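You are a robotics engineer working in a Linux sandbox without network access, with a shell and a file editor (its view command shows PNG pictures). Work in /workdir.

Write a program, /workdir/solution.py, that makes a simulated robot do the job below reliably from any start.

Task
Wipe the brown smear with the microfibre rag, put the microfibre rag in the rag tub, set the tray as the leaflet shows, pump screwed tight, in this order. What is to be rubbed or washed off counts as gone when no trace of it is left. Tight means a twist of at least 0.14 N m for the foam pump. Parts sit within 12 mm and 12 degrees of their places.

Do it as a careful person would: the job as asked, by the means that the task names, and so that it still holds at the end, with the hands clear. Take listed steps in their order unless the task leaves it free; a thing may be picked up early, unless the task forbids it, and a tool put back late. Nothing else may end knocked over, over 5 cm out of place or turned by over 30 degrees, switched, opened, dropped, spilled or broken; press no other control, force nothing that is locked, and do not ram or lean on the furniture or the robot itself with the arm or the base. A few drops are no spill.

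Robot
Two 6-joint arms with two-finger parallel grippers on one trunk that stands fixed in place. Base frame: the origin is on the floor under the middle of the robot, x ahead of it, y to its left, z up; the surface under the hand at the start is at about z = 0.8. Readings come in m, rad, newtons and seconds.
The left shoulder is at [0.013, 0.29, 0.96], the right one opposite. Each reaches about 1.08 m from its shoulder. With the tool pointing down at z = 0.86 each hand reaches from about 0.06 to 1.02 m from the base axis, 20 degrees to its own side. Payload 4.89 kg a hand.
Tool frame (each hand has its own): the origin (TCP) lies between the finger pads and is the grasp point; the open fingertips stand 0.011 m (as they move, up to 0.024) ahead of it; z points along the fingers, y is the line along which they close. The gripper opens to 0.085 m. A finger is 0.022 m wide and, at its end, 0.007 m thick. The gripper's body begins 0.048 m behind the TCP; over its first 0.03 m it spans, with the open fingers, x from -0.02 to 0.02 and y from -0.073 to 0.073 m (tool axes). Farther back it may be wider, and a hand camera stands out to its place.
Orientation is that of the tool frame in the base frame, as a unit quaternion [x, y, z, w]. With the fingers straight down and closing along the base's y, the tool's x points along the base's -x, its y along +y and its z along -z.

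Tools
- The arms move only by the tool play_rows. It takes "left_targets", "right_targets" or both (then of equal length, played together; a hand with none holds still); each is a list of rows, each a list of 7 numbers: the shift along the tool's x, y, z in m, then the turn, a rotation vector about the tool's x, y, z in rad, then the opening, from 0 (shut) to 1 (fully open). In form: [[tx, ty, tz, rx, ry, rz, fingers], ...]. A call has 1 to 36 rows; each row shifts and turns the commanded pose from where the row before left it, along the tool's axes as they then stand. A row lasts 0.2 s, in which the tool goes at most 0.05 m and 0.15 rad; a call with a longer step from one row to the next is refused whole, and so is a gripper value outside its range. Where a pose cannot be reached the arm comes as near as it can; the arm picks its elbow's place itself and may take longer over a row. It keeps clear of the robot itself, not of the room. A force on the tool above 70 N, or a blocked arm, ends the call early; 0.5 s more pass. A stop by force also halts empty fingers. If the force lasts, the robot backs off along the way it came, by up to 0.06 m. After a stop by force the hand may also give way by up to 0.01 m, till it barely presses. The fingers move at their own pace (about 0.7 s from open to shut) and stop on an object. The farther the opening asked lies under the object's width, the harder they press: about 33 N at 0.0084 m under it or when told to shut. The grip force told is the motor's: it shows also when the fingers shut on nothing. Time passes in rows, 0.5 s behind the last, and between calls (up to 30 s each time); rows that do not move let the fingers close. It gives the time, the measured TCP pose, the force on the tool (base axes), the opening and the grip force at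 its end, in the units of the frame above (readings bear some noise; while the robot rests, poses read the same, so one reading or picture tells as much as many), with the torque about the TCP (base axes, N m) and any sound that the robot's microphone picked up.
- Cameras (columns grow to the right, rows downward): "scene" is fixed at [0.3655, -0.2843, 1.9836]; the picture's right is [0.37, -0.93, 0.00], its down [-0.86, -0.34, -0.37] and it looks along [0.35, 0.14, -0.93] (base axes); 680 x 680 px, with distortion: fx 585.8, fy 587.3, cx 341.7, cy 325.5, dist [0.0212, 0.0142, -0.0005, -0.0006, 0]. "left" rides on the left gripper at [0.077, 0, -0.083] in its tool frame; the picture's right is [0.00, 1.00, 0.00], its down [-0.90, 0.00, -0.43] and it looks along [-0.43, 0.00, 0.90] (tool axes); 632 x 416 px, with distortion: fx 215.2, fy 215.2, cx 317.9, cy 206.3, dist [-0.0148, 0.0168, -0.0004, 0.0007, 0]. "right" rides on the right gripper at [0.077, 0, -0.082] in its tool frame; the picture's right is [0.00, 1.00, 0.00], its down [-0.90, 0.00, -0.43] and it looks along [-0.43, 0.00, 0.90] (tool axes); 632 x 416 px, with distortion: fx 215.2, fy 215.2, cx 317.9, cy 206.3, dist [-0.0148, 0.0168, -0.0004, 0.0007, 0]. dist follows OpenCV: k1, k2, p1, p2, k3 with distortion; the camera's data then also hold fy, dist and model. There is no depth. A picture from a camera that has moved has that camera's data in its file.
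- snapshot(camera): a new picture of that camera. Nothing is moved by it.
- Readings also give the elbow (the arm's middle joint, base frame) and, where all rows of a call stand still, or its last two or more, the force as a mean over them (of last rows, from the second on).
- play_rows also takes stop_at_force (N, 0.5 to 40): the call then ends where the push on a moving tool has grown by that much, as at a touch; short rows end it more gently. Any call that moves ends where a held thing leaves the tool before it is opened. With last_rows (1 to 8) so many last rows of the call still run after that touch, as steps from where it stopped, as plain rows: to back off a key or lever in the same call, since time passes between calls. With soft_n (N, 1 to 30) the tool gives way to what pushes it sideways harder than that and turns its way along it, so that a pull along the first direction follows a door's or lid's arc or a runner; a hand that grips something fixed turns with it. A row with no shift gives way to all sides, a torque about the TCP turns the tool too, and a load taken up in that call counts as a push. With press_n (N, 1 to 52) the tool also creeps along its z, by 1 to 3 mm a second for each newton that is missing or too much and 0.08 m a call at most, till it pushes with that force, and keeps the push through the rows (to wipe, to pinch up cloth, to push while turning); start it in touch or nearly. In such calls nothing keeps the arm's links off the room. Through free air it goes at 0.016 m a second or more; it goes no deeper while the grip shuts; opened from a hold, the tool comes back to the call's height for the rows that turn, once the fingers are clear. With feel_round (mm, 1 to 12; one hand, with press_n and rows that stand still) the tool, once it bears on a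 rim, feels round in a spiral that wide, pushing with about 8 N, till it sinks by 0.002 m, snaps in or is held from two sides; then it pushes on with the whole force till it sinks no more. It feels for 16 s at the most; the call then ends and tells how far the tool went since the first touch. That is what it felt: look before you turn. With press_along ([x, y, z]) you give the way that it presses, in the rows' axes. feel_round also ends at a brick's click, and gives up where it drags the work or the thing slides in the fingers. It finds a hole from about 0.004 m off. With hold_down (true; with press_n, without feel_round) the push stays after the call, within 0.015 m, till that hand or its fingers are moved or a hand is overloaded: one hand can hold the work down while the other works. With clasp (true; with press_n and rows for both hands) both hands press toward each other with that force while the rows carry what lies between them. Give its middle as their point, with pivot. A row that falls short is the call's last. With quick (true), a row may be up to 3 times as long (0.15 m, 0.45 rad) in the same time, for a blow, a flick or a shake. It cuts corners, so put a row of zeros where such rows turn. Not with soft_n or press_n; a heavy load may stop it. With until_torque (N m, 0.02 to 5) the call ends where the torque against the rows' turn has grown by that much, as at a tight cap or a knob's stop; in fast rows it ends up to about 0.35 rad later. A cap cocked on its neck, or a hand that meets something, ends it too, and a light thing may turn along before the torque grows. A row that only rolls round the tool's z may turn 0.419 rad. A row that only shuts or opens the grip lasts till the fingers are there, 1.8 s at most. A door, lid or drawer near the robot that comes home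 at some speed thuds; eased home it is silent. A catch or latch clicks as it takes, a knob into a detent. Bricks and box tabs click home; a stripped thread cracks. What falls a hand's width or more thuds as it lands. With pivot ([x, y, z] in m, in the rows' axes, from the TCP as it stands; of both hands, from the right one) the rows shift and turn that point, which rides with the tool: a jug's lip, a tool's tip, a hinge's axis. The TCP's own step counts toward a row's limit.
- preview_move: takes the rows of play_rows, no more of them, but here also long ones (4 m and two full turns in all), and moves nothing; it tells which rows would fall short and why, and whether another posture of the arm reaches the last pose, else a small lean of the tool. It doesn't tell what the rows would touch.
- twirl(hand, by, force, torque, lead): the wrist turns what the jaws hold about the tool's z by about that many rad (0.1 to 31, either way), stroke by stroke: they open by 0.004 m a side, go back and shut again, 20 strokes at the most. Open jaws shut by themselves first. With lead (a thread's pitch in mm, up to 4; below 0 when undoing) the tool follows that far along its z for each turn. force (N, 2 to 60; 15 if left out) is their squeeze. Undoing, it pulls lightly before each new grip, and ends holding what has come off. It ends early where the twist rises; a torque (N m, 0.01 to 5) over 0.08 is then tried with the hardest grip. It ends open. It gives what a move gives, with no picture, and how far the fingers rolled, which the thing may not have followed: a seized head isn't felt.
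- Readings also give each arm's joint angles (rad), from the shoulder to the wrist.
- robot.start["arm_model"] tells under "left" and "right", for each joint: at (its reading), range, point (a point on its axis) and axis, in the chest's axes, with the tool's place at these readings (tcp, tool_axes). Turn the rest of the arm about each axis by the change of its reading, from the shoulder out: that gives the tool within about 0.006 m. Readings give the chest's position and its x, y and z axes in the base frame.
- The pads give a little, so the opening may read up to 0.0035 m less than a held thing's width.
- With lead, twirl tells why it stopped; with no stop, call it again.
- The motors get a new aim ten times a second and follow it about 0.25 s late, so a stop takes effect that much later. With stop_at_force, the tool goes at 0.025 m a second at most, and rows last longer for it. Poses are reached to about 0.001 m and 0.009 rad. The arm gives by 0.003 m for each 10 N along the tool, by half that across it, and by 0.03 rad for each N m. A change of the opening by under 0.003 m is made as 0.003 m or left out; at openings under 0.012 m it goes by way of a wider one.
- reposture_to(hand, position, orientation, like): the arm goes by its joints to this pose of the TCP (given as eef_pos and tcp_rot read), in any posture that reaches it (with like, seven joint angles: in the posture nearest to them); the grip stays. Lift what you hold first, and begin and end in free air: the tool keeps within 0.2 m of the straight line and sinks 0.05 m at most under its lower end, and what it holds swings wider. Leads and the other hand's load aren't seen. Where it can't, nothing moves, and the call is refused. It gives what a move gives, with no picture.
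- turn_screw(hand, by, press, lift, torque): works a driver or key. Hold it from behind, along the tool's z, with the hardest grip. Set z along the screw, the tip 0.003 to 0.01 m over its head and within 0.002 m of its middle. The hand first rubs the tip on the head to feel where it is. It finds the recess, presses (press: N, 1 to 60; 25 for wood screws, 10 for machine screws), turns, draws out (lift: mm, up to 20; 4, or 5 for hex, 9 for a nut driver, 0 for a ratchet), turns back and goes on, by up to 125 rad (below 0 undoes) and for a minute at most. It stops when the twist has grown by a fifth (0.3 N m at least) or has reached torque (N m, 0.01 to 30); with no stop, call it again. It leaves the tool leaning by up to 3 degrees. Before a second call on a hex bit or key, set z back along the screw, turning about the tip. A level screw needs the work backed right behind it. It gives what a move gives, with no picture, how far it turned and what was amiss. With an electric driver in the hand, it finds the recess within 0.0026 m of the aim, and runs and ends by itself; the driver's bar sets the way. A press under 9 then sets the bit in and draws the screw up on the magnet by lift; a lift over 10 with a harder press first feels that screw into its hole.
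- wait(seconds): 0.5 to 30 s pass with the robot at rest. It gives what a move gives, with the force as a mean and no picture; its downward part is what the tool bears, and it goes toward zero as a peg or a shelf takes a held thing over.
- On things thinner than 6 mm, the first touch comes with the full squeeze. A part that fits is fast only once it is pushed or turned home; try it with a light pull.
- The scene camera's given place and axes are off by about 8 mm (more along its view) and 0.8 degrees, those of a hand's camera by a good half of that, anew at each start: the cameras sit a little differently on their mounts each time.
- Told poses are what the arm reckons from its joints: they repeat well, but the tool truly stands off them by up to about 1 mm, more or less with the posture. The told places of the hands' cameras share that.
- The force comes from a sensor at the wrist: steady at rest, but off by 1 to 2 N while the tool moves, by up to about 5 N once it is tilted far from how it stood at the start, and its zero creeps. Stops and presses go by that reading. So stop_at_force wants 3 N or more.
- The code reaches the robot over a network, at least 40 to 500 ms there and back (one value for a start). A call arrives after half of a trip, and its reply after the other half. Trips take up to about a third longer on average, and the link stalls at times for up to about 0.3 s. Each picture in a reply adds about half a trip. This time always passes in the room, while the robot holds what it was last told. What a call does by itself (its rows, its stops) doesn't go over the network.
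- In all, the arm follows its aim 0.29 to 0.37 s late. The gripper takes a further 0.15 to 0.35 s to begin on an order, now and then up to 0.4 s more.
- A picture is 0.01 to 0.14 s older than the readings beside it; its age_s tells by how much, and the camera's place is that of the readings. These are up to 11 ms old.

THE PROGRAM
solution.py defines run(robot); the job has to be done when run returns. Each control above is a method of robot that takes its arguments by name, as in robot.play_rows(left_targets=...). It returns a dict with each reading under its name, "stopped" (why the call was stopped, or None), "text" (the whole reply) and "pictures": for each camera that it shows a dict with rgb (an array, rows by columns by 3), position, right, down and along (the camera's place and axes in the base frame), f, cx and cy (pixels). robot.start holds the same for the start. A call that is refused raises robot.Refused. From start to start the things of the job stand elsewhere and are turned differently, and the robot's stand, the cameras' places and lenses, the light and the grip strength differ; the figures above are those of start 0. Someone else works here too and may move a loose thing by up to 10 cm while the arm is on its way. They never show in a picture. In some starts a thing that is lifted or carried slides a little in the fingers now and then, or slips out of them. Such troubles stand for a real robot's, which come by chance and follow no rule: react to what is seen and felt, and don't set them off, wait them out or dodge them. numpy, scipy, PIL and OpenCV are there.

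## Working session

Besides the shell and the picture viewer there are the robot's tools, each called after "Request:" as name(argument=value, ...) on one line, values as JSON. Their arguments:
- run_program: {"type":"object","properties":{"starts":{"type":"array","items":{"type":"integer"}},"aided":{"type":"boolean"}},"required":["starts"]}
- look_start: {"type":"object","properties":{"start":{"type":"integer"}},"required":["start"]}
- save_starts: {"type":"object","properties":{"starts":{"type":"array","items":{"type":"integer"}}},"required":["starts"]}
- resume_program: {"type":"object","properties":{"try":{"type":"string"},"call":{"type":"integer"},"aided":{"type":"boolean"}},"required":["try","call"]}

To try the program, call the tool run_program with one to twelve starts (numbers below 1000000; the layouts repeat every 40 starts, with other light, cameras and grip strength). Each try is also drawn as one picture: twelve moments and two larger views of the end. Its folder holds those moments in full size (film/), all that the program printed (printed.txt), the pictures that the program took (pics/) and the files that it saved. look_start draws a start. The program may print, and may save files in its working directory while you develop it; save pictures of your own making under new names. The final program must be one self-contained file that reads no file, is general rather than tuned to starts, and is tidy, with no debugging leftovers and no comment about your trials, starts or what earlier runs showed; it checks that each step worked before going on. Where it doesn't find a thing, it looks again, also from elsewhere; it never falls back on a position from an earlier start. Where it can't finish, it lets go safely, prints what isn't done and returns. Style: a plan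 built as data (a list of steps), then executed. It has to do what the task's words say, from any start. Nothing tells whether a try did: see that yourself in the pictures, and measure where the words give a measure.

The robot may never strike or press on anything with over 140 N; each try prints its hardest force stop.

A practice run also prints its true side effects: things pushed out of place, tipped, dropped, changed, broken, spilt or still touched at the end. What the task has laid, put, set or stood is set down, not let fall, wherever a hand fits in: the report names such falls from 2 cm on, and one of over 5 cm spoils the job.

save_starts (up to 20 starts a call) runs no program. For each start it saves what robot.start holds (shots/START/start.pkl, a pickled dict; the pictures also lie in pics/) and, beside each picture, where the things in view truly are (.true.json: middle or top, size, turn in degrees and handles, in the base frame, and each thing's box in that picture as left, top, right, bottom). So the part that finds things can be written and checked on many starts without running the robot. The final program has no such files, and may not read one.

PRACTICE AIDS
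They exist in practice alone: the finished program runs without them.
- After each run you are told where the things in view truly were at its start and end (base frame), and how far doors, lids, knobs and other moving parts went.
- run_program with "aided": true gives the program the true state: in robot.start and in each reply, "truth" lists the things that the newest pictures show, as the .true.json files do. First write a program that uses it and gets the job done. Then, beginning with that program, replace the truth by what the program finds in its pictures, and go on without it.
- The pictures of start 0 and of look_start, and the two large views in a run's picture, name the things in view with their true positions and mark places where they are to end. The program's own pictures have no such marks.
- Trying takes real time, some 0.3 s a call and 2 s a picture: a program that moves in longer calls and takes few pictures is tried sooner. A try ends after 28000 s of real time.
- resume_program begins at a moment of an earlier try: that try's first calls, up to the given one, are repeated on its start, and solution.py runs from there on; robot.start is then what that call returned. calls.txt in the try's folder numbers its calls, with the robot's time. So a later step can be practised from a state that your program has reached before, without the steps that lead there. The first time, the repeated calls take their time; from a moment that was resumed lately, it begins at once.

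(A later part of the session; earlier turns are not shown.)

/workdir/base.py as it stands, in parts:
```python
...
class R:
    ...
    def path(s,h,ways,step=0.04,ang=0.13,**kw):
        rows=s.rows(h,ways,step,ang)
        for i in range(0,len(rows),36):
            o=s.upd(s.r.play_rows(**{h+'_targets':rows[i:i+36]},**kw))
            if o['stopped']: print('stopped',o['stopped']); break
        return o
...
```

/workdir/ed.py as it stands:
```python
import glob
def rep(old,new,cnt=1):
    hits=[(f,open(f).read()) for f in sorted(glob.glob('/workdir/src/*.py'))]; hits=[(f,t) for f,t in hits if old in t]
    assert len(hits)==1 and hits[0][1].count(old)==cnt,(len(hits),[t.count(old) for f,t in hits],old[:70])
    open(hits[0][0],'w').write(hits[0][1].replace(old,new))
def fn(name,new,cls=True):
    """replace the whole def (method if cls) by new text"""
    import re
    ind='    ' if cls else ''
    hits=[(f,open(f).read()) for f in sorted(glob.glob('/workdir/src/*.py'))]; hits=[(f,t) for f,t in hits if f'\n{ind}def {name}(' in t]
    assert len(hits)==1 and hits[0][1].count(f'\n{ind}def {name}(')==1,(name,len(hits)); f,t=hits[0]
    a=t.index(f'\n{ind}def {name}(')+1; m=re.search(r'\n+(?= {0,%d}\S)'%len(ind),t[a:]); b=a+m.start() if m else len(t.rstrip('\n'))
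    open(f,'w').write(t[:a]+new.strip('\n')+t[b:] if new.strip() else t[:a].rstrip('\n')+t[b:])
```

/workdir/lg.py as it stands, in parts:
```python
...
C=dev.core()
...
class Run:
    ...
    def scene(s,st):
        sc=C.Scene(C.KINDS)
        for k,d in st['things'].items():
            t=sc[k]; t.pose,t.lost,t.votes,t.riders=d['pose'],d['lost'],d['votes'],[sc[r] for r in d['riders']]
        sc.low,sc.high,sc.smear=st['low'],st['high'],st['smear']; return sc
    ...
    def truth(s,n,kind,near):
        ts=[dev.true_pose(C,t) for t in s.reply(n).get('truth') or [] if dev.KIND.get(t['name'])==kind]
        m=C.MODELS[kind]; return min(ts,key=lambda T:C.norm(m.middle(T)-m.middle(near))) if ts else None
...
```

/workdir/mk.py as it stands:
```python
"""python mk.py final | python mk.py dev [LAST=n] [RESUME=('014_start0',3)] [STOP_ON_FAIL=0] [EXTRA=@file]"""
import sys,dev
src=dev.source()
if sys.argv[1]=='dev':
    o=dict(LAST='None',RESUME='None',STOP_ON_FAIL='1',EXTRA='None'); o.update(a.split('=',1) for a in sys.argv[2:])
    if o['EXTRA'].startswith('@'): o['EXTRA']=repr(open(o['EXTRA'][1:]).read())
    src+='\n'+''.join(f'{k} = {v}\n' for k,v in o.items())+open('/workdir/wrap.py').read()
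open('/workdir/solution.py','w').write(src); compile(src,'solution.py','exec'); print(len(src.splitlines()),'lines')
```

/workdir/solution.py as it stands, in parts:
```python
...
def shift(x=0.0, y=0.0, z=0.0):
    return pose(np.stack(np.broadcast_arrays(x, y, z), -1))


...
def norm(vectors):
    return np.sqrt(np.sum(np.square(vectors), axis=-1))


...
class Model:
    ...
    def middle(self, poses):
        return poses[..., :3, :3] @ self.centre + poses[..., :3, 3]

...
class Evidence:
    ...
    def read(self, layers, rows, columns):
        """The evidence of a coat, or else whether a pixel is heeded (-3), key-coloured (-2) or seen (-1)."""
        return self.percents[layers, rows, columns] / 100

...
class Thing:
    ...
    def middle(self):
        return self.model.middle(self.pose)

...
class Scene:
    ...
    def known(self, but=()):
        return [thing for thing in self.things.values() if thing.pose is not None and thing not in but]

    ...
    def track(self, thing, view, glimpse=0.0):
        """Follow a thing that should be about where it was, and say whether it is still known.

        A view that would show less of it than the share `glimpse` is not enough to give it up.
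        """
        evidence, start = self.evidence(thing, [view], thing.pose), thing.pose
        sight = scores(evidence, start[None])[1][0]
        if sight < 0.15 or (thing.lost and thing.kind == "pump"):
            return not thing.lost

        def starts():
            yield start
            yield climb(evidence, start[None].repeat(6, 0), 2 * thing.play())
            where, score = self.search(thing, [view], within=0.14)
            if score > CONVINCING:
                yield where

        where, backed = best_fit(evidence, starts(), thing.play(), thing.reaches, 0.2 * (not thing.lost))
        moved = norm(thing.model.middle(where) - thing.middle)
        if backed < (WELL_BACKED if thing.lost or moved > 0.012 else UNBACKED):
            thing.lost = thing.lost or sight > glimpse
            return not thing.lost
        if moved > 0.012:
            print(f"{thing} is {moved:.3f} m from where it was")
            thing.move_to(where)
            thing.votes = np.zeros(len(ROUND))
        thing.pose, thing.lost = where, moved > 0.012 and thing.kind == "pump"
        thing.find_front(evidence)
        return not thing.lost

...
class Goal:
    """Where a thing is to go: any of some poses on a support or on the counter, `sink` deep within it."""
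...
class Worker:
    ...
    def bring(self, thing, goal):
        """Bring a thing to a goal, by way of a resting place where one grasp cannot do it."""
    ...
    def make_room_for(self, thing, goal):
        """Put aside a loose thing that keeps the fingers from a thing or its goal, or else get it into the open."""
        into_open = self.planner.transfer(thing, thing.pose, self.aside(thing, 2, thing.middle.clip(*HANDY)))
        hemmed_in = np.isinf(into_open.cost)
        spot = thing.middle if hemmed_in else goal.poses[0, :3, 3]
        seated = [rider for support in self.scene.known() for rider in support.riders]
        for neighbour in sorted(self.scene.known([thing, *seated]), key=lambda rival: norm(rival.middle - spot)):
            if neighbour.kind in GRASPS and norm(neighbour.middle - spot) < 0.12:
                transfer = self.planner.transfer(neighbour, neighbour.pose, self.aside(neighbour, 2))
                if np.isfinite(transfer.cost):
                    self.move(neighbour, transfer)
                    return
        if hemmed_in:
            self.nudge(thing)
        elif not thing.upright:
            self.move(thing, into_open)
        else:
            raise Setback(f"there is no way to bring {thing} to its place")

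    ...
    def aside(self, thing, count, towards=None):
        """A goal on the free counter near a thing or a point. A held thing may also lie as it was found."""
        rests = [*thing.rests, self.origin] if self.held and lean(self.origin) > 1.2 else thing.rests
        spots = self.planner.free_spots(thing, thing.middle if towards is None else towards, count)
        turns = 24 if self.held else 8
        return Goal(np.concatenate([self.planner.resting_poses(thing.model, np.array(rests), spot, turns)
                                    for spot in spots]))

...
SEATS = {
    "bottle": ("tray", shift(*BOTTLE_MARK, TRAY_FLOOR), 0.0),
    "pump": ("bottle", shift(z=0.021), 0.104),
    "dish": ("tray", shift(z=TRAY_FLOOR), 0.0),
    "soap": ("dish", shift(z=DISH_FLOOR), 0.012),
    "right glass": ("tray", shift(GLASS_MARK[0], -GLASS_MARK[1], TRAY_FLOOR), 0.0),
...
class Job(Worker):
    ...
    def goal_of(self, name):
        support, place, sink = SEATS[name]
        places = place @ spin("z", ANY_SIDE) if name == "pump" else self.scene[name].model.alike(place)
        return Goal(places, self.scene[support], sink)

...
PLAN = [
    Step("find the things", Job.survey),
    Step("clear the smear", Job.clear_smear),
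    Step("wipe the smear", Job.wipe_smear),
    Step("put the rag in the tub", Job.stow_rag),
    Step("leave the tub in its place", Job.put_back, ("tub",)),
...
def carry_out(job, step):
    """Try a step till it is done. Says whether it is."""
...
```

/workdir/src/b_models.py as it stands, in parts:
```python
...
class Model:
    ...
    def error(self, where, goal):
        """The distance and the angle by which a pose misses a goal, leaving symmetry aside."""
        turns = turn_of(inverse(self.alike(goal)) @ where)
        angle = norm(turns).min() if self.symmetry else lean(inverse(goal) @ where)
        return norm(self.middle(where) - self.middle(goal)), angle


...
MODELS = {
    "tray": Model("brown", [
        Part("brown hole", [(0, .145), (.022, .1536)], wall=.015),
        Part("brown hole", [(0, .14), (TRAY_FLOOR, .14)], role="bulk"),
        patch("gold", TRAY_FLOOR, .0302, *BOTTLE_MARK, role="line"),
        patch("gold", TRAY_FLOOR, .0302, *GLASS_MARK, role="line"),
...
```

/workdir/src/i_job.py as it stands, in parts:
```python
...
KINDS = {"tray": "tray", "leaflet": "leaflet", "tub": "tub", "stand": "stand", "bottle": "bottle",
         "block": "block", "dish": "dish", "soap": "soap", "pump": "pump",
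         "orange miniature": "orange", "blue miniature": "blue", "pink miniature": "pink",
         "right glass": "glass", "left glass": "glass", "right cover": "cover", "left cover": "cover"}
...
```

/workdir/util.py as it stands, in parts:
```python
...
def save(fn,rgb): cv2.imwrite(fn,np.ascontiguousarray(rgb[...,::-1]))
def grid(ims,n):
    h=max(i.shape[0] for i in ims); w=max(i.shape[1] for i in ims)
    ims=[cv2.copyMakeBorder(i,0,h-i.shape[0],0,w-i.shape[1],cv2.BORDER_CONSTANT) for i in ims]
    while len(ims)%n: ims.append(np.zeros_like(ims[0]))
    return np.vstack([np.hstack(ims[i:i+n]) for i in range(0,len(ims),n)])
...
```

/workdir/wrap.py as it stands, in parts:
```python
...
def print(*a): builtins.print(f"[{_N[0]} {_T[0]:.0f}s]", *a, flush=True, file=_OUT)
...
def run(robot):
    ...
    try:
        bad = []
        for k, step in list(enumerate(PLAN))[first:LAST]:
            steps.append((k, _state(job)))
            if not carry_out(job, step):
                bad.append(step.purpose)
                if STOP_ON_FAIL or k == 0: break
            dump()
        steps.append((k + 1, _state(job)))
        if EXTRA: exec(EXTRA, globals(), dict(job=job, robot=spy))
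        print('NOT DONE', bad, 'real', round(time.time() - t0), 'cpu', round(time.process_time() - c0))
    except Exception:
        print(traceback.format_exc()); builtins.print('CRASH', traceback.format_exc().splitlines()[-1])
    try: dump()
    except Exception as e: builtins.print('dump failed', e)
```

```bash
cd /workdir; export OMP_NUM_THREADS=1; grep -h "from where it was" runs/02[7-9]*/out.txt runs/03[01568]*/out.txt runs/046*/out.txt | sed -e 's/.*\] the //; s/ is .*//' | sort | uniq -c | sort -rn; python mk.py final; python lint.py; timeout 500 python mock.py 'range(0,40,5)' 2>&1 | tail -12 | cut -c1-200
```

```text
      5 right glass
      5 right cover
      5 left cover
      4 soap
      4 pump
      3 left glass
      3 bottle
      3 block
      1 dish
2300 lines
unused def run
long 0 120
0 631s cpu 14 ease 0.3 l>tub; l>tub; bottle@0.08
5 624s cpu 17 ease 0.3 l>tub; l>tub; bottle@0.08
10 633s cpu 15 ease -0.0 drag tub [-0.    0.04]; l>tub; l>tub; drag tub [ 0.   -0.04]; bottle@0.08
15 613s cpu 16 ease 0.7 l>tub; l>tub; bottle@0.08; pump w0.0366 c2.2 t43 out[-0.05 -0.11]; dish:r c2.7 t50
20 616s cpu 16 ease 0.7 l>tub; l>tub; bottle@0.08; pump:r c2.5 t8; pump w0.0366 c2.5 t8 out[-0.  0.]; soap:r c2.8 t10
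25 645s cpu 18 ease -0.0 l>tub; l>tub; bottle:r c1.5 t30 aside; bottle@0.53; bottle@0.08
30 617s cpu 16 ease 0.3 l>tub; l>tub; bottle@0.08
35 642s cpu 18 ease -0.1 l>tub; l>tub; bottle@0.08; dish:r c1.8 t10 aside
```

Request:
run_program(starts=[2000,2006,2011,2017,2022,2028,2033,2039])

```text
start 2000: the program ran to its end; ended at 768 s after 351 calls; force stops 0; side effects: none; picture: runs/050_start2000/film.png
truly, at the start (base frame, m): microfibre rag middle [0.696, -0.151, 0.807], its own corners [[0.589, -0.116, 0.805], [0.586, -0.128, 0.808], [0.782, -0.091, 0.807], [0.786, -0.089, 0.805]], 53% lying open; brown smear middle [0.678, 0.135, 0.8], turned -90.0 degrees; tub top [0.733, 0.368, 0.804], turned -75.0 degrees; guest tray middle [0.7, -0.151, 0.812], turned -89.0 degrees; foam wash bottle middle [0.959, -0.454, 0.862], turned -127.0 degrees; miniature block middle [0.699, -0.393, 0.812], turned -114.0 degrees; body lotion miniature middle [1.042, -0.546, 0.841], turned -170.0 degrees; mouth rinse miniature middle [0.891, -0.455, 0.841], turned 96.0 degrees; face gel miniature middle [0.521, -0.405, 0.841], turned 45.0 degrees; tooth glass middle [0.884, 0.131, 0.843], turned -58.0 degrees; glass cover middle [0.793, 0.135, 0.808], turned -66.0 degrees; tooth glass middle [0.99, 0.126, 0.843], turned 9.0 degrees; glass cover middle [0.687, 0.145, 0.808], turned -147.0 degrees; china dish middle [0.696, -0.541, 0.808], turned 92.0 degrees; guest soap middle [0.724, -0.677, 0.811], turned 68.0 degrees; foam pump middle [0.802, -0.525, 0.811], turned -30.0 degrees
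truly, at the end (base frame, m): microfibre rag middle [0.732, 0.37, 0.818], its own corners [[0.677, 0.375, 0.805], [0.655, 0.316, 0.805], [0.729, 0.435, 0.808], [0.733, 0.436, 0.805]], 31% lying open; tub top [0.733, 0.368, 0.804], turned -75.0 degrees; guest tray middle [0.7, -0.151, 0.812], turned -89.0 degrees; foam wash bottle middle [0.784, -0.144, 0.866], turned -88.0 degrees; miniature block middle [0.622, -0.152, 0.816], turned -89.0 degrees; body lotion miniature middle [0.622, -0.112, 0.85], turned -90.0 degrees; mouth rinse miniature middle [0.622, -0.151, 0.85], turned -92.0 degrees; face gel miniature middle [0.623, -0.192, 0.85], turned -86.0 degrees; tooth glass middle [0.719, -0.239, 0.847], turned -100.0 degrees; glass cover middle [0.715, -0.062, 0.884], turned -85.0 degrees; tooth glass middle [0.716, -0.062, 0.847], turned -3.0 degrees; glass cover middle [0.719, -0.24, 0.884], turned 165.0 degrees; china dish middle [0.7, -0.151, 0.812], turned 91.0 degrees; guest soap middle [0.702, -0.151, 0.819], turned 91.0 degrees; foam pump middle [0.776, -0.145, 0.904], turned -88.0 degrees
done: find the things
done: clear the smear
done: wipe the smear
done: put the rag in the tub
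done: leave the tub in its place
done: leave the tray in its place
done: stand the bottle on the tray
done: put the pump in the bottle
the pump is tight after 9.5 rad, under a twist of 0.41 N m
done: screw the pump tight
done: put the bottle in its place
done: put the dish in its place
done: put the soap in its place
done: put the right glass in its place
done: put the left glass in its place
the right cover has slid in the fingers
setback (put the right cover in its place): the right cover has slipped out of the fingers
done: put the right cover in its place
done: put the left cover in its place
done: put the block in its place
done: put the orange miniature in its place
done: put the blue miniature in its place
done: put the pink miniature in its place
done: check the tray
done: clear the hands

start 2006: the program ran to its end; ended at 948 s after 362 calls; force stops 0; side effects: none; picture: runs/050_start2006/film.png
truly, at the start (base frame, m): microfibre rag middle [0.806, -0.016, 0.807], its own corners [[0.696, 0.009, 0.805], [0.695, -0.003, 0.808], [0.886, 0.052, 0.807], [0.89, 0.055, 0.805]], 54% lying open; brown smear middle [0.728, 0.285, 0.8], turned -90.0 degrees; tub top [0.826, 0.439, 0.804], turned -95.0 degrees; guest tray middle [0.81, -0.016, 0.812], turned -83.0 degrees; foam wash bottle middle [0.556, -0.281, 0.862], turned -28.0 degrees; miniature block middle [0.712, -0.501, 0.812], turned -170.0 degrees; body lotion miniature middle [1.084, -0.3, 0.841], turned -23.0 degrees; mouth rinse miniature middle [0.69, -0.236, 0.841], turned -77.0 degrees; face gel miniature middle [0.825, -0.239, 0.841], turned -70.0 degrees; tooth glass middle [0.934, 0.262, 0.843], turned -96.0 degrees; glass cover middle [0.856, 0.214, 0.808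], turned -97.0 degrees; tooth glass middle [1.016, 0.389, 0.843], turned 23.0 degrees; glass cover middle [0.754, 0.25, 0.808], turned 56.0 degrees; china dish middle [0.834, -0.524, 0.808], turned 100.0 degrees; guest soap middle [0.972, -0.396, 0.811], turned -163.0 degrees; foam pump middle [0.748, -0.34, 0.811], turned -43.0 degrees
truly, at the end (base frame, m): microfibre rag middle [0.827, 0.425, 0.812], its own corners [[0.839, 0.376, 0.805], [0.855, 0.373, 0.812], [0.748, 0.396, 0.806], [0.746, 0.398, 0.805]], 39% lying open; tub top [0.828, 0.445, 0.804], turned -98.0 degrees; guest tray middle [0.81, -0.016, 0.812], turned -83.0 degrees; foam wash bottle middle [0.895, -0.005, 0.866], turned -84.0 degrees; miniature block middle [0.732, -0.026, 0.816], turned -83.0 degrees; body lotion miniature middle [0.727, 0.014, 0.85], turned -82.0 degrees; mouth rinse miniature middle [0.732, -0.026, 0.85], turned -85.0 degrees; face gel miniature middle [0.736, -0.066, 0.85], turned -84.0 degrees; tooth glass middle [0.838, -0.102, 0.847], turned -128.0 degrees; glass cover middle [0.837, -0.103, 0.884], turned -131.0 degrees; tooth glass middle [0.817, 0.075, 0.847], turned 7.0 degrees; glass cover middle [0.817, 0.074, 0.884], turned 51.0 degrees; china dish middle [0.81, -0.016, 0.812], turned 97.0 degrees; guest soap middle [0.812, -0.016, 0.819], turned -83.0 degrees; foam pump middle [0.887, -0.006, 0.904], turned -83.0 degrees
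done: find the things
done: clear the smear
done: wipe the smear
done: put the rag in the tub
done: leave the tub in its place
done: leave the tray in its place
done: stand the bottle on the tray
done: put the pump in the bottle
the pump is tight after 9.5 rad, under a twist of 0.31 N m
done: screw the pump tight
done: put the bottle in its place
done: put the dish in its place
done: put the soap in its place
done: put the right glass in its place
done: put the left glass in its place
done: put the right cover in its place
done: put the left cover in its place
done: put the block in its place
done: put the orange miniature in its place
done: put the blue miniature in its place
done: put the pink miniature in its place
done: check the tray
done: clear the hands

start 2011: the program ran to its end; ended at 919 s after 391 calls; force stops 0; side effects: none; picture: runs/050_start2011/film.png
truly, at the start (base frame, m): microfibre rag middle [0.664, -0.103, 0.807], its own corners [[0.563, -0.053, 0.805], [0.559, -0.065, 0.808], [0.757, -0.056, 0.807], [0.762, -0.054, 0.805]], 53% lying open; brown smear middle [0.578, 0.185, 0.8], turned -90.0 degrees; tub top [0.767, 0.387, 0.804], turned -90.0 degrees; guest tray middle [0.667, -0.104, 0.812], turned -97.0 degrees; foam wash bottle middle [0.655, -0.546, 0.862], turned -150.0 degrees; miniature block middle [0.528, -0.372, 0.812], turned 36.0 degrees; body lotion miniature middle [0.623, -0.642, 0.841], turned -5.0 degrees; mouth rinse miniature middle [0.868, -0.468, 0.841], turned 83.0 degrees; face gel miniature middle [0.944, -0.54, 0.841], turned -84.0 degrees; tooth glass middle [0.803, 0.173, 0.843], turned 123.0 degrees; glass cover middle [0.531, 0.154, 0.808], turned -156.0 degrees; tooth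 glass middle [0.899, 0.208, 0.843], turned 92.0 degrees; glass cover middle [0.69, 0.18, 0.808], turned -160.0 degrees; china dish middle [0.359, -0.449, 0.808], turned 39.0 degrees; guest soap middle [0.767, -0.48, 0.811], turned -61.0 degrees; foam pump middle [0.906, -0.397, 0.811], turned 86.0 degrees
truly, at the end (base frame, m): microfibre rag middle [0.766, 0.394, 0.816], its own corners [[0.729, 0.42, 0.805], [0.713, 0.409, 0.805], [0.793, 0.453, 0.805], [0.786, 0.445, 0.806]], 34% lying open; tub top [0.767, 0.387, 0.804], turned -90.0 degrees; guest tray middle [0.668, -0.104, 0.812], turned -97.0 degrees; foam wash bottle middle [0.751, -0.115, 0.866], turned -95.0 degrees; miniature block middle [0.589, -0.095, 0.816], turned 84.0 degrees; body lotion miniature middle [0.592, -0.055, 0.85], turned -95.0 degrees; mouth rinse miniature middle [0.589, -0.095, 0.85], turned -96.0 degrees; face gel miniature middle [0.585, -0.134, 0.85], turned -94.0 degrees; tooth glass middle [0.675, -0.194, 0.847], turned 99.0 degrees; glass cover middle [0.695, -0.017, 0.884], turned -170.0 degrees; tooth glass middle [0.696, -0.017, 0.847], turned 76.0 degrees; glass cover middle [0.674, -0.195, 0.884], turned -178.0 degrees; china dish middle [0.668, -0.103, 0.812], turned -97.0 degrees; guest soap middle [0.667, -0.103, 0.819], turned -95.0 degrees; foam pump middle [0.744, -0.115, 0.904], turned -95.0 degrees
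done: find the things
done: clear the smear
done: wipe the smear
done: put the rag in the tub
done: leave the tub in its place
done: leave the tray in its place
done: stand the bottle on the tray
the pump has caught 0.018 m above its place
the pump has caught 0.016 m above its place
done: put the pump in the bottle
the pump is tight after 9.4 rad, under a twist of 0.26 N m
done: screw the pump tight
done: put the bottle in its place
done: put the dish in its place
setback (put the soap in its place): the soap has slipped out of the fingers
the soap is 0.052 m from where it was
done: put the soap in its place
the right glass has slid in the fingers
done: put the right glass in its place
done: put the left glass in its place
done: put the right cover in its place
done: put the left cover in its place
done: put the block in its place
setback (put the orange miniature in its place): the orange miniature has slipped out of the fingers
done: put the orange miniature in its place
done: put the blue miniature in its place
done: put the pink miniature in its place
done: check the tray
done: clear the hands

start 2017: the program ran to its end; ended at 754 s after 318 calls; force stops 0; side effects: none; picture: runs/050_start2017/film.png
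truly, at the start (base frame, m): microfibre rag middle [0.612, -0.152, 0.807], its own corners [[0.51, -0.106, 0.805], [0.506, -0.118, 0.808], [0.704, -0.101, 0.807], [0.709, -0.099, 0.805]], 53% lying open; brown smear middle [0.578, 0.135, 0.8], turned -90.0 degrees; tub top [0.74, 0.361, 0.804], turned -56.0 degrees; guest tray middle [0.616, -0.152, 0.812], turned -94.0 degrees; foam wash bottle middle [0.739, -0.483, 0.862], turned -147.0 degrees; miniature block middle [0.648, -0.574, 0.812], turned -169.0 degrees; body lotion miniature middle [0.828, -0.411, 0.841], turned 74.0 degrees; mouth rinse miniature middle [0.585, -0.42, 0.841], turned -165.0 degrees; face gel miniature middle [0.413, -0.486, 0.841], turned 73.0 degrees; tooth glass middle [0.823, 0.192, 0.843], turned -89.0 degrees; glass cover middle [0.615, 0.123, 0.808], turned -83.0 degrees; tooth glass middle [0.876, 0.1, 0.843], turned -92.0 degrees; glass cover middle [0.756, 0.098, 0.808], turned 57.0 degrees; china dish middle [0.489, -0.471, 0.808], turned -62.0 degrees; guest soap middle [0.849, -0.558, 0.811], turned -144.0 degrees; foam pump middle [0.694, -0.367, 0.83], turned 81.0 degrees
truly, at the end (base frame, m): microfibre rag middle [0.738, 0.366, 0.816], its own corners [[0.699, 0.381, 0.805], [0.696, 0.365, 0.805], [0.758, 0.442, 0.806], [0.748, 0.437, 0.805]], 31% lying open; tub top [0.74, 0.361, 0.804], turned -56.0 degrees; guest tray middle [0.617, -0.152, 0.812], turned -94.0 degrees; foam wash bottle middle [0.7, -0.161, 0.866], turned -93.0 degrees; miniature block middle [0.539, -0.146, 0.816], turned -95.0 degrees; body lotion miniature middle [0.542, -0.106, 0.85], turned -95.0 degrees; mouth rinse miniature middle [0.539, -0.147, 0.85], turned -95.0 degrees; face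 gel miniature middle [0.535, -0.187, 0.85], turned -94.0 degrees; tooth glass middle [0.627, -0.241, 0.847], turned -116.0 degrees; glass cover middle [0.641, -0.064, 0.884], turned -77.0 degrees; tooth glass middle [0.641, -0.064, 0.847], turned -118.0 degrees; glass cover middle [0.627, -0.241, 0.884], turned 36.0 degrees; china dish middle [0.616, -0.152, 0.812], turned 86.0 degrees; guest soap middle [0.616, -0.153, 0.819], turned -92.0 degrees; foam pump middle [0.692, -0.161, 0.904], turned -89.0 degrees; pump stand middle [0.711, -0.376, 0.851], turned -103.0 degrees
done: find the things
done: clear the smear
done: wipe the smear
done: put the rag in the tub
done: leave the tub in its place
done: leave the tray in its place
done: stand the bottle on the tray
done: put the pump in the bottle
the pump is tight after 9.4 rad, under a twist of 0.26 N m
done: screw the pump tight
done: put the bottle in its place
done: put the dish in its place
done: put the soap in its place
done: put the right glass in its place
done: put the left glass in its place
done: put the right cover in its place
done: put the left cover in its place
done: put the block in its place
done: put the orange miniature in its place
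done: put the blue miniature in its place
done: put the pink miniature in its place
done: check the tray
done: clear the hands

start 2022: the program ran to its end; ended at 869 s after 358 calls; force stops 0; side effects: none; picture: runs/050_start2022/film.png
truly, at the start (base frame, m): microfibre rag middle [0.699, -0.033, 0.807], its own corners [[0.59, -0.007, 0.805], [0.588, -0.019, 0.808], [0.78, 0.034, 0.807], [0.784, 0.037, 0.805]], 53% lying open; brown smear middle [0.678, 0.235, 0.8], turned -90.0 degrees; tub top [0.655, 0.451, 0.804], turned -78.0 degrees; guest tray middle [0.703, -0.032, 0.812], turned -84.0 degrees; foam wash bottle middle [0.838, -0.454, 0.862], turned -27.0 degrees; miniature block middle [0.437, -0.219, 0.812], turned -49.0 degrees; body lotion miniature middle [0.747, -0.405, 0.841], turned -20.0 degrees; mouth rinse miniature middle [0.777, -0.543, 0.841], turned 10.0 degrees; face gel miniature middle [0.603, -0.256, 0.841], turned -36.0 degrees; tooth glass middle [0.832, 0.27, 0.843], turned -125.0 degrees; glass cover middle [0.653, 0.212, 0.808], turned -17.0 degrees; tooth glass middle [0.652, 0.299, 0.843], turned -62.0 degrees; glass cover middle [0.914, 0.267, 0.808], turned 180.0 degrees; china dish middle [1.009, -0.427, 0.808], turned 96.0 degrees; guest soap middle [0.561, -0.371, 0.811], turned -143.0 degrees; foam pump middle [0.81, -0.318, 0.835], turned 46.0 degrees
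truly, at the end (base frame, m): microfibre rag middle [0.653, 0.441, 0.817], its own corners [[0.684, 0.394, 0.805], [0.694, 0.402, 0.807], [0.635, 0.38, 0.805], [0.644, 0.386, 0.805]], 28% lying open; guest tray middle [0.703, -0.033, 0.812], turned -84.0 degrees; foam wash bottle middle [0.791, -0.025, 0.866], turned -85.0 degrees; miniature block middle [0.626, -0.041, 0.816], turned -84.0 degrees; body lotion miniature middle [0.621, -0.001, 0.85], turned -86.0 degrees; mouth rinse miniature middle [0.625, -0.041, 0.85], turned -84.0 degrees; face gel miniature middle [0.63, -0.081, 0.85], turned -85.0 degrees; tooth glass middle [0.732, -0.12, 0.847], turned -153.0 degrees; glass cover middle [0.731, -0.12, 0.884], turned -48.0 degrees; tooth glass middle [0.712, 0.057, 0.847], turned -107.0 degrees; glass cover middle [0.711, 0.057, 0.884], turned 165.0 degrees; china dish middle [0.703, -0.032, 0.812], turned 96.0 degrees; guest soap middle [0.703, -0.033, 0.819], turned -83.0 degrees; foam pump middle [0.784, -0.025, 0.904], turned -86.0 degrees
done: find the things
done: clear the smear
done: wipe the smear
done: put the rag in the tub
done: leave the tub in its place
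done: leave the tray in its place
done: stand the bottle on the tray
the pump has caught 0.015 m above its place
done: put the pump in the bottle
the pump is tight after 9.4 rad, under a twist of 0.51 N m
done: screw the pump tight
done: put the bottle in its place
done: put the dish in its place
done: put the soap in its place
done: put the right glass in its place
done: put the left glass in its place
done: put the right cover in its place
done: put the left cover in its place
done: put the block in its place
done: put the orange miniature in its place
done: put the blue miniature in its place
done: put the pink miniature in its place
setback (check the tray): there is no way to grip the left glass
setback (check the tray): there is no way to grip the left glass
setback (check the tray): there is no way to grip the left glass
setback (check the tray): there is no way to grip the left glass
setback (check the tray): there is no way to grip the left glass
setback (check the tray): there is no way to grip the left glass
done: clear the hands
NOT DONE: check the tray

start 2028: the program ran to its end; ended at 854 s after 367 calls; force stops 0; side effects: none; picture: runs/050_start2028/film.png
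truly, at the start (base frame, m): microfibre rag middle [0.755, -0.213, 0.807], its own corners [[0.648, -0.179, 0.805], [0.645, -0.192, 0.808], [0.84, -0.152, 0.807], [0.844, -0.15, 0.805]], 53% lying open; brown smear middle [0.678, 0.085, 0.8], turned -90.0 degrees; tub top [0.73, 0.307, 0.804], turned -76.0 degrees; guest tray middle [0.759, -0.213, 0.812], turned -88.0 degrees; foam wash bottle middle [1.014, -0.535, 0.862], turned 68.0 degrees; miniature block middle [0.73, -0.432, 0.812], turned -175.0 degrees; body lotion miniature middle [0.653, -0.678, 0.841], turned -149.0 degrees; mouth rinse miniature middle [0.529, -0.386, 0.841], turned 103.0 degrees; face gel miniature middle [1.012, -0.465, 0.841], turned -115.0 degrees; tooth glass middle [0.679, 0.045, 0.843], turned -43.0 degrees; glass cover middle [0.778, 0.007, 0.808], turned -114.0 degrees; tooth glass middle [0.929, 0.127, 0.843], turned 3.0 degrees; glass cover middle [0.708, 0.149, 0.808], turned -127.0 degrees; china dish middle [0.528, -0.687, 0.808], turned 39.0 degrees; guest soap middle [0.839, -0.566, 0.811], turned -124.0 degrees; foam pump middle [0.942, -0.568, 0.817], turned 176.0 degrees
truly, at the end (base frame, m): microfibre rag middle [0.733, 0.323, 0.817], its own corners [[0.671, 0.339, 0.805], [0.676, 0.323, 0.807], [0.703, 0.367, 0.805], [0.732, 0.368, 0.805]], 30% lying open; tub top [0.73, 0.307, 0.804], turned -76.0 degrees; guest tray middle [0.759, -0.213, 0.812], turned -88.0 degrees; foam wash bottle middle [0.843, -0.209, 0.866], turned -89.0 degrees; miniature block middle [0.682, -0.218, 0.816], turned -87.0 degrees; body lotion miniature middle [0.68, -0.178, 0.85], turned -86.0 degrees; mouth rinse miniature middle [0.681, -0.218, 0.85], turned -85.0 degrees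; face gel miniature middle [0.684, -0.258, 0.85], turned -89.0 degrees; tooth glass middle [0.773, -0.124, 0.847], turned -54.0 degrees; glass cover middle [0.781, -0.301, 0.884], turned -122.0 degrees; tooth glass middle [0.782, -0.301, 0.847], turned -27.0 degrees; glass cover middle [0.772, -0.124, 0.884], turned -168.0 degrees; china dish middle [0.761, -0.213, 0.812], turned 93.0 degrees; guest soap middle [0.764, -0.213, 0.819], turned -86.0 degrees; foam pump middle [0.835, -0.21, 0.904], turned -86.0 degrees
done: find the things
done: clear the smear
done: wipe the smear
done: put the rag in the tub
done: leave the tub in its place
done: leave the tray in its place
done: stand the bottle on the tray
done: put the pump in the bottle
the pump is tight after 9.5 rad, under a twist of 0.45 N m
done: screw the pump tight
done: put the bottle in its place
done: put the dish in its place
setback (put the soap in its place): the soap was not gripped: the fingers stand 0.0537 m apart
the soap is 0.063 m from where it was
done: put the soap in its place
done: put the right glass in its place
done: put the left glass in its place
done: put the right cover in its place
done: put the left cover in its place
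done: put the block in its place
done: put the orange miniature in its place
done: put the blue miniature in its place
done: put the pink miniature in its place
done: check the tray
done: clear the hands

start 2033: the program ran to its end; ended at 879 s after 362 calls; force stops 0; side effects: none; picture: runs/050_start2033/film.png
truly, at the start (base frame, m): microfibre rag middle [0.724, -0.216, 0.807], its own corners [[0.619, -0.177, 0.805], [0.615, -0.189, 0.808], [0.812, -0.16, 0.807], [0.816, -0.158, 0.805]], 53% lying open; brown smear middle [0.678, 0.085, 0.8], turned -90.0 degrees; tub top [0.831, 0.294, 0.804], turned -91.0 degrees; guest tray middle [0.728, -0.217, 0.812], turned -91.0 degrees; foam wash bottle middle [0.934, -0.593, 0.862], turned -60.0 degrees; miniature block middle [0.456, -0.409, 0.812], turned -27.0 degrees; body lotion miniature middle [0.64, -0.654, 0.841], turned -40.0 degrees; mouth rinse miniature middle [0.797, -0.452, 0.841], turned 100.0 degrees; face gel miniature middle [0.558, -0.462, 0.841], turned -75.0 degrees; tooth glass middle [0.818, 0.15, 0.843], turned 157.0 degrees; glass cover middle [0.662, 0.12, 0.808], turned 148.0 degrees; tooth glass middle [1.018, 0.142, 0.843], turned 37.0 degrees; glass cover middle [0.751, 0.066, 0.808], turned 87.0 degrees; china dish middle [0.734, -0.505, 0.808], turned 84.0 degrees; guest soap middle [0.866, -0.704, 0.811], turned -33.0 degrees; foam pump middle [0.745, -0.726, 0.811], turned -5.0 degrees
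truly, at the end (base frame, m): microfibre rag middle [0.831, 0.289, 0.818], its own corners [[0.796, 0.324, 0.805], [0.747, 0.28, 0.806], [0.854, 0.346, 0.805], [0.836, 0.344, 0.805]], 28% lying open; tub top [0.831, 0.294, 0.804], turned -91.0 degrees; guest tray middle [0.728, -0.217, 0.812], turned -91.0 degrees; foam wash bottle middle [0.814, -0.22, 0.866], turned -91.0 degrees; miniature block middle [0.649, -0.216, 0.816], turned -91.0 degrees; body lotion miniature middle [0.649, -0.176, 0.85], turned -92.0 degrees; mouth rinse miniature middle [0.649, -0.216, 0.85], turned -90.0 degrees; face gel miniature middle [0.649, -0.256, 0.85], turned -91.0 degrees; tooth glass middle [0.747, -0.128, 0.847], turned 153.0 degrees; glass cover middle [0.746, -0.128, 0.884], turned 97.0 degrees; tooth glass middle [0.745, -0.305, 0.847], turned 30.0 degrees; glass cover middle [0.744, -0.306, 0.884], turned 76.0 degrees; china dish middle [0.727, -0.216, 0.812], turned 89.0 degrees; guest soap middle [0.728, -0.218, 0.819], turned -90.0 degrees; foam pump middle [0.806, -0.22, 0.904], turned -92.0 degrees
done: find the things
done: clear the smear
done: wipe the smear
done: put the rag in the tub
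done: leave the tub in its place
done: leave the tray in its place
done: stand the bottle on the tray
done: put the pump in the bottle
the pump is tight after 9.5 rad, under a twist of 0.58 N m
done: screw the pump tight
done: put the bottle in its place
done: put the dish in its place
done: put the soap in its place
done: put the right glass in its place
done: put the left glass in its place
done: put the right cover in its place
done: put the left cover in its place
done: put the block in its place
done: put the orange miniature in its place
done: put the blue miniature in its place
done: put the pink miniature in its place
setback (check the tray): there is no way to grip the left glass
setback (check the tray): there is no way to grip the left glass
setback (check the tray): there is no way to grip the left glass
setback (check the tray): there is no way to grip the left glass
setback (check the tray): there is no way to grip the left glass
setback (check the tray): there is no way to grip the left glass
done: clear the hands
NOT DONE: check the tray

start 2039: the program ran to its end; ended at 822 s after 366 calls; force stops 0; side effects: none; picture: runs/050_start2039/film.png
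truly, at the start (base frame, m): microfibre rag middle [0.721, -0.097, 0.807], its own corners [[0.616, -0.056, 0.805], [0.613, -0.068, 0.808], [0.81, -0.04, 0.807], [0.814, -0.039, 0.805]], 53% lying open; brown smear middle [0.678, 0.185, 0.8], turned -90.0 degrees; tub top [0.877, 0.381, 0.804], turned -86.0 degrees; guest tray middle [0.725, -0.097, 0.812], turned -91.0 degrees; foam wash bottle middle [0.824, -0.463, 0.862], turned 101.0 degrees; miniature block middle [0.694, -0.324, 0.812], turned -143.0 degrees; body lotion miniature middle [0.805, -0.632, 0.841], turned 148.0 degrees; mouth rinse miniature middle [0.989, -0.405, 0.841], turned -24.0 degrees; face gel miniature middle [0.501, -0.337, 0.841], turned -30.0 degrees; tooth glass middle [0.887, 0.232, 0.843], turned 173.0 degrees; glass cover middle [0.622, 0.142, 0.808], turned -108.0 degrees; tooth glass middle [0.82, 0.109, 0.843], turned 174.0 degrees; glass cover middle [0.77, 0.226, 0.808], turned -104.0 degrees; china dish middle [0.71, -0.443, 0.808], turned -97.0 degrees; guest soap middle [0.989, -0.537, 0.811], turned -163.0 degrees; foam pump middle [0.724, -0.348, 0.826], turned 124.0 degrees
truly, at the end (base frame, m): microfibre rag middle [0.881, 0.386, 0.816], its own corners [[0.835, 0.423, 0.805], [0.815, 0.41, 0.812], [0.908, 0.449, 0.805], [0.899, 0.434, 0.805]], 35% lying open; tub top [0.877, 0.381, 0.804], turned -86.0 degrees; guest tray middle [0.725, -0.097, 0.812], turned -91.0 degrees; foam wash bottle middle [0.808, -0.1, 0.866], turned -91.0 degrees; miniature block middle [0.647, -0.095, 0.816], turned -91.0 degrees; body lotion miniature middle [0.647, -0.056, 0.85], turned -91.0 degrees; mouth rinse miniature middle [0.647, -0.096, 0.85], turned -88.0 degrees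; face gel miniature middle [0.646, -0.136, 0.85], turned -88.0 degrees; tooth glass middle [0.744, -0.01, 0.847], turned 156.0 degrees; glass cover middle [0.744, -0.009, 0.884], turned -118.0 degrees; tooth glass middle [0.744, -0.185, 0.847], turned 162.0 degrees; glass cover middle [0.744, -0.186, 0.884], turned -176.0 degrees; china dish middle [0.725, -0.098, 0.812], turned -91.0 degrees; guest soap middle [0.726, -0.097, 0.819], turned -93.0 degrees; foam pump middle [0.8, -0.1, 0.904], turned -91.0 degrees
done: find the things
done: clear the smear
done: wipe the smear
done: put the rag in the tub
done: leave the tub in its place
done: leave the tray in its place
done: stand the bottle on the tray
done: put the pump in the bottle
the pump is tight after 9.5 rad, under a twist of 0.28 N m
done: screw the pump tight
done: put the bottle in its place
done: put the dish in its place
done: put the soap in its place
done: put the right glass in its place
done: put the left glass in its place
done: put the right cover in its place
done: put the left cover in its place
done: put the block in its place
done: put the orange miniature in its place
done: put the blue miniature in its place
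done: put the pink miniature in its place
done: check the tray
done: clear the hands
```

```bash
cd /workdir; ls runs/050_start2022 runs/050_start2022/film; ls runs/050_start2022/pics | tail -8; tail -c 600 runs/050_start2022/printed.txt; tail -5 runs/050_start2022/calls.txt; grep -l "truly" runs/050_start2022/* 2>/dev/null; grep -h "check the tray" runs/0[234]*/out.txt | grep setback | sed 's/.*\] //' | sort | uniq -c; grep -A6 "done: put the pink" runs/0{27,28,29,30,31,35,36,38,46}*/out.txt | grep -v "done:\|NOT DONE\|^--" | cut -c1-140 | head -20
```

```text
runs/050_start2022:
calls.txt
film
film.png
pics
printed.txt
solution.py

runs/050_start2022/film:
00_0s.png
01_36s.png
02_96s.png
03_121s.png
04_158s.png
05_210s.png
06_277s.png
07_350s.png
08_437s.png
09_541s.png
10_709s.png
11_869s.png
397_right.json
397_right.png
399_right.json
399_right.png
401_right.json
401_right.png
403_right.json
403_right.png
e
done: put the block in its place
done: put the orange miniature in its place
done: put the blue miniature in its place
done: put the pink miniature in its place
setback (check the tray): there is no way to grip the left glass
setback (check the tray): there is no way to grip the left glass
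setback (check the tray): there is no way to grip the left glass
setback (check the tray): there is no way to grip the left glass
setback (check the tray): there is no way to grip the left glass
setback (check the tray): there is no way to grip the left glass
done: clear the hands
NOT DONE: check the tray
354 854.6 s play_rows
355 854.8 s snapshot
356 858.8 s play_rows
357 859.0 s snapshot
358 868.6 s play_rows
      4 setback (check the tray): the bottle will not go down into its place
      4 setback (check the tray): the right glass is nowhere to be seen
      8 setback (check the tray): there is no way to grip the block
      1 setback (check the tray): there is no way to grip the right glass
runs/030_start1079/out.txt-[378 832s] take bottle right cost 2.91 w 0.054 tilt 40 roll 2.0 to the tray
```

```bash
cd /workdir; export OMP_NUM_THREADS=1; cat > t60.py <<'EOF'
from lg import *
import collections
err=collections.defaultdict(list)
for d in sorted(glob.glob('runs/0[234]*/log.pkl')):
    name=d.split('/')[1]
    if name[:3] not in('027','028','029','030','031','035','036','038','046'): continue
    R=Run(name); st=dict(R.d['steps']); k=len(C.PLAN)-2
    if k not in st or k+1 not in st: continue
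    a,b=st[k]['n'],st[k+1]['n']
    for e in R.ev:
        if a<e['n']<=b and e['what']=='track':
            th=e['thing']; kd=C.KINDS[th]; m=C.MODELS[kd]; W0=e['state']['things'][th]['pose']; T=R.truth(e['n'],kd,W0)
            if T is None: continue
            err[th].append((m.error(W0,T)[0]*1e3,m.error(e['after'],T)[0]*1e3,np.degrees(m.error(e['after'],T)[1]),name,e['n'],e['out']))
for th,r in err.items():
    a=np.array([x[:3] for x in r]); w=max(r,key=lambda x:x[1])
    print(th,len(r),'before',np.percentile(a[:,0],[50,90,100]).round(1),'after',np.percentile(a[:,1],[50,90,100]).round(1),'deg',np.percentile(a[:,2],[90,100]).round(1),w[3:5],'lost',sum(not x[5] for x in r))
EOF
python t60.py
```

```text
tray 158 before [0.7 1.3 2.3] after [0.7 1.3 3. ] deg [0.5 0.8] ('028_start1042', 422) lost 0
bottle 160 before [1.2 2.2 6.1] after [1.3 2.2 6.1] deg [1.7 5.2] ('030_start1079', 376) lost 0
pump 95 before [2.8 3.5 6.1] after [2.8 3.4 5.4] deg [  4.1 177.4] ('027_start1038', 338) lost 0
soap 156 before [0.8 1.5 2.5] after [0.9 1.5 2.5] deg [0.6 0.7] ('038_start1417', 322) lost 0
right cover 156 before [0.7 1.3 2.2] after [0.9 1.5 2.2] deg [0.9 1.1] ('046_start1421', 344) lost 0
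left cover 156 before [0.7 1.3 1.9] after [0.8 1.4 2.7] deg [1.3 1.8] ('028_start1042', 422) lost 0
orange miniature 145 before [0.7 1.5 2.3] after [0.7 1.4 3. ] deg [2.6 7.1] ('028_start1042', 422) lost 0
blue miniature 143 before [0.7 1.3 2. ] after [0.7 1.4 2. ] deg [2.4 7.5] ('036_start1235', 371) lost 2
pink miniature 153 before [0.7 1.5 2.4] after [0.7 1.5 2.4] deg [ 4.3 25. ] ('030_start1112', 349) lost 0
left glass 63 before [0.9 1.3 2.7] after [0.9 1.3 3.4] deg [0. 0.] ('046_start1400', 331) lost 8
right glass 11 before [0.9 1.2 1.5] after [0.8 1.1 1.4] deg [0. 0.] ('036_start1233', 344) lost 0
block 8 before [12.7 12.8 12.8] after [12.7 12.8 12.8] deg [1.8 1.9] ('036_start1229', 305) lost 0
```

```bash
cd /workdir; export OMP_NUM_THREADS=1; grep -n snapshot runs/050_start2022/calls.txt | tail -18 | awk '{printf "%s %s; ", $1,$2}'; echo; ls runs/050_start2022/pics/*.png | sort -V | tail -18 | xargs -n1 basename | tr '\n' ' '; echo; ls runs/050_start2033/pics/*.png | sort -V | tail -18 | xargs -n1 basename | tr '\n' ' '; python - <<'EOF'
import glob,cv2,os
from util import grid,save
ims=[]
for s in ('2022','2033'):
    fs=sorted(glob.glob(f'runs/050_start{s}/pics/*.png'),key=lambda f:int(os.path.basename(f).split('_')[0]))[-15:-9]
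    for f in fs:
        im=cv2.imread(f)[40:340,130:500,::-1].copy(); cv2.putText(im,s+':'+os.path.basename(f),(4,16),0,.5,(255,255,0),1); ims.append(im)
save('v/a.png',grid(ims,3))
EOF
```

```text
317:317 749.5; 319:319 753.3; 321:321 757.4; 326:326 766.7; 328:328 770.1; 333:333 779.3; 335:335 782.0; 337:337 786.0; 339:339 796.7; 341:341 800.8; 343:343 811.4; 345:345 815.5; 347:347 826.2; 349:349 830.5; 351:351 841.4; 353:353 845.5; 355:355 854.8; 357:357 859.0; 
361_right.png 363_right.png 365_right.png 370_right.png 372_right.png 377_right.png 379_right.png 381_right.png 384_right.png 386_right.png 388_right.png 390_right.png 392_right.png 394_right.png 397_right.png 399_right.png 401_right.png 403_right.png 
365_right.png 367_right.png 369_right.png 374_right.png 376_right.png 381_right.png 383_right.png 386_right.png 388_right.png 390_right.png 392_right.png 394_right.png 397_right.png 399_right.png 401_right.png 403_right.png 405_right.png 407_right.png 
```

View /workdir/v/a.png

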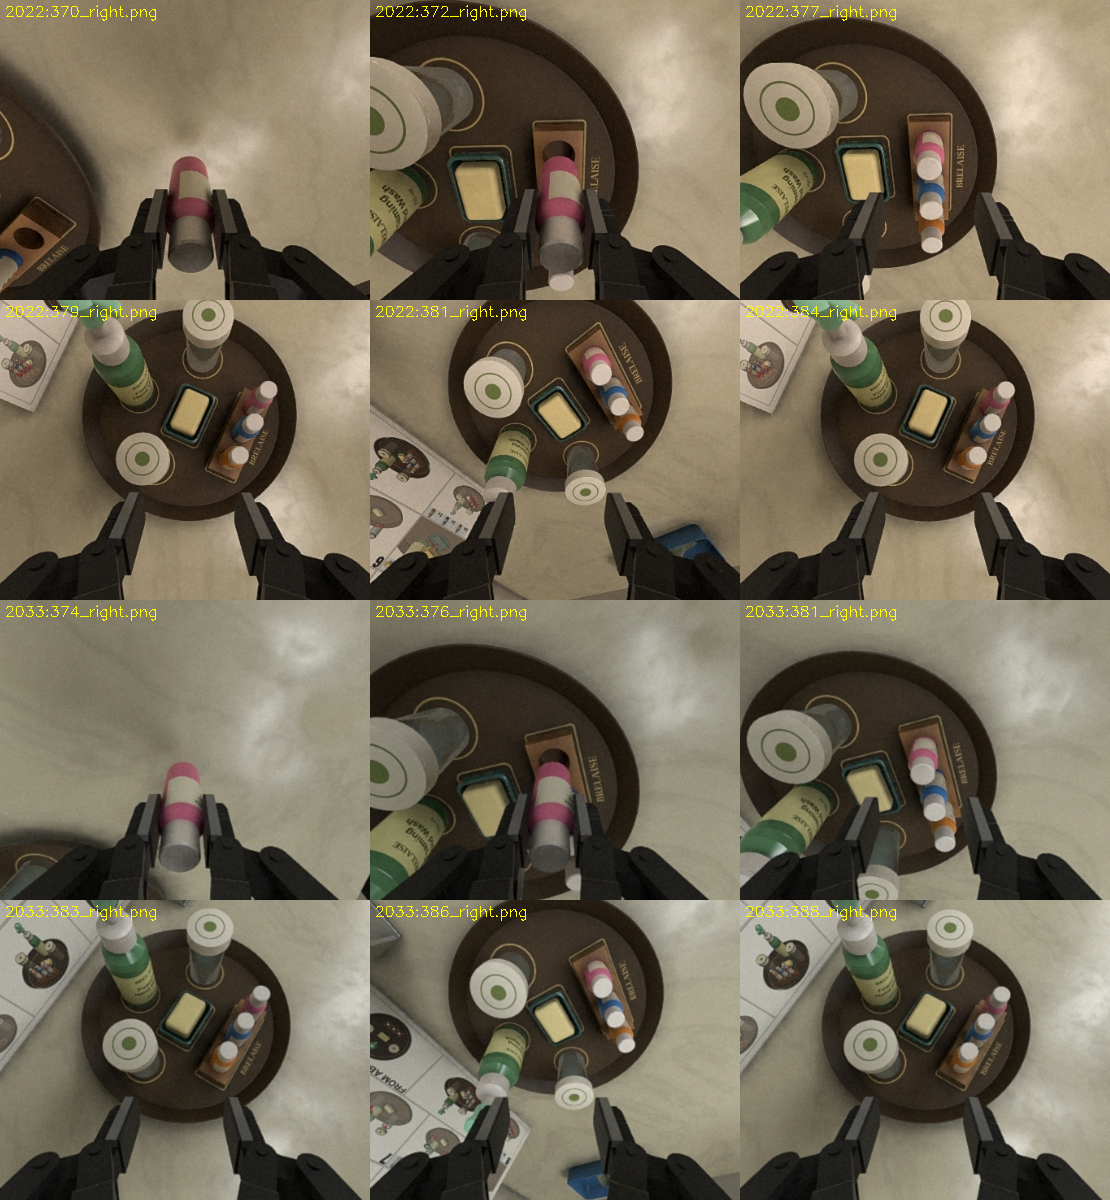

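```bash
cd /workdir; export OMP_NUM_THREADS=1; cp solution.py final_050.py; cat > e1.py <<'EOF'
from ed import *
rep("""        A view that would show less of it than the share `glimpse` is not enough to give it up.
        \"\"\"
""","""        A view that would show less of it than the share `glimpse` is not enough to give it up.
        A covered glass shows too faintly to be measured, and is wherever its cover is.
        \"\"\"
        for cover in thing.riders if thing.kind == "glass" else ():
            if self.track(cover, view) and cover.middle[2] > thing.middle[2]:
                thing.pose, thing.lost = shift(*(cover.middle - thing.middle)[:2]) @ thing.pose, False
                return True
""")
rep("""        seated = [rider for support in self.scene.known() for rider in support.riders]
""","""        seated = [rider for support in self.scene.known() for rider in support.riders
                  if support is not thing or rider.kind == "pump"]
""")
EOF
python e1.py; cat > t61.py <<'EOF'
from lg import *
# who is moved by someone else: jumps of true poses of things not in the hand
import collections
cnt=collections.Counter()
for d in sorted(glob.glob('runs/0[234]*/log.pkl')):
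    name=d.split('/')[1]
    if name[:3] not in('027','028','029','030','031','035','036','038','046'): continue
    txt=open(f'runs/{name}/out.txt').read()
    R=Run(name)
    for e in R.ev:
        if e['what'] in('track','locate') and e['n']>24 and e['state']['things'][e['thing']]['pose'] is not None and e['out']:
            s=e['state']['things']; m=C.MODELS[C.KINDS[e['thing']]]; dist=C.norm(m.middle(e['after'])-m.middle(s[e['thing']]['pose']))
            if dist>.012 and (any(e['thing'] in v['riders'] for v in s.values()) or e['thing'] in('tray','tub')): print(name,e['n'],e['thing'],'%.3f'%dist)
EOF
python t61.py
```

```text
028_start1062 162 bottle 0.259
028_start1062 170 bottle 0.020
```

```bash
cd /workdir; export OMP_NUM_THREADS=1; cat > x3.py <<'EOF'
c, g = job.scene['left cover'], job.scene['left glass']
job.bring(c, job.aside(c, 2))
job.bring(g, Goal((shift(-0.008, 0.014) @ SEATS['left glass'][1])[None], job.scene['tray']))
job.bring(c, job.goal_of('left cover'))
print('glass off its mark', g.middle)
carry_out(job, PLAN[-2])
carry_out(job, PLAN[-1])
EOF
python mk.py dev STOP_ON_FAIL=0 LAST=16 "RESUME=('038_start1402',16)" EXTRA=@x3.py; sed -i 's/steps.append((k + 1, _state(job)))/steps.append((99, _state(job)))/' solution.py
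```

```text
2391 lines
```

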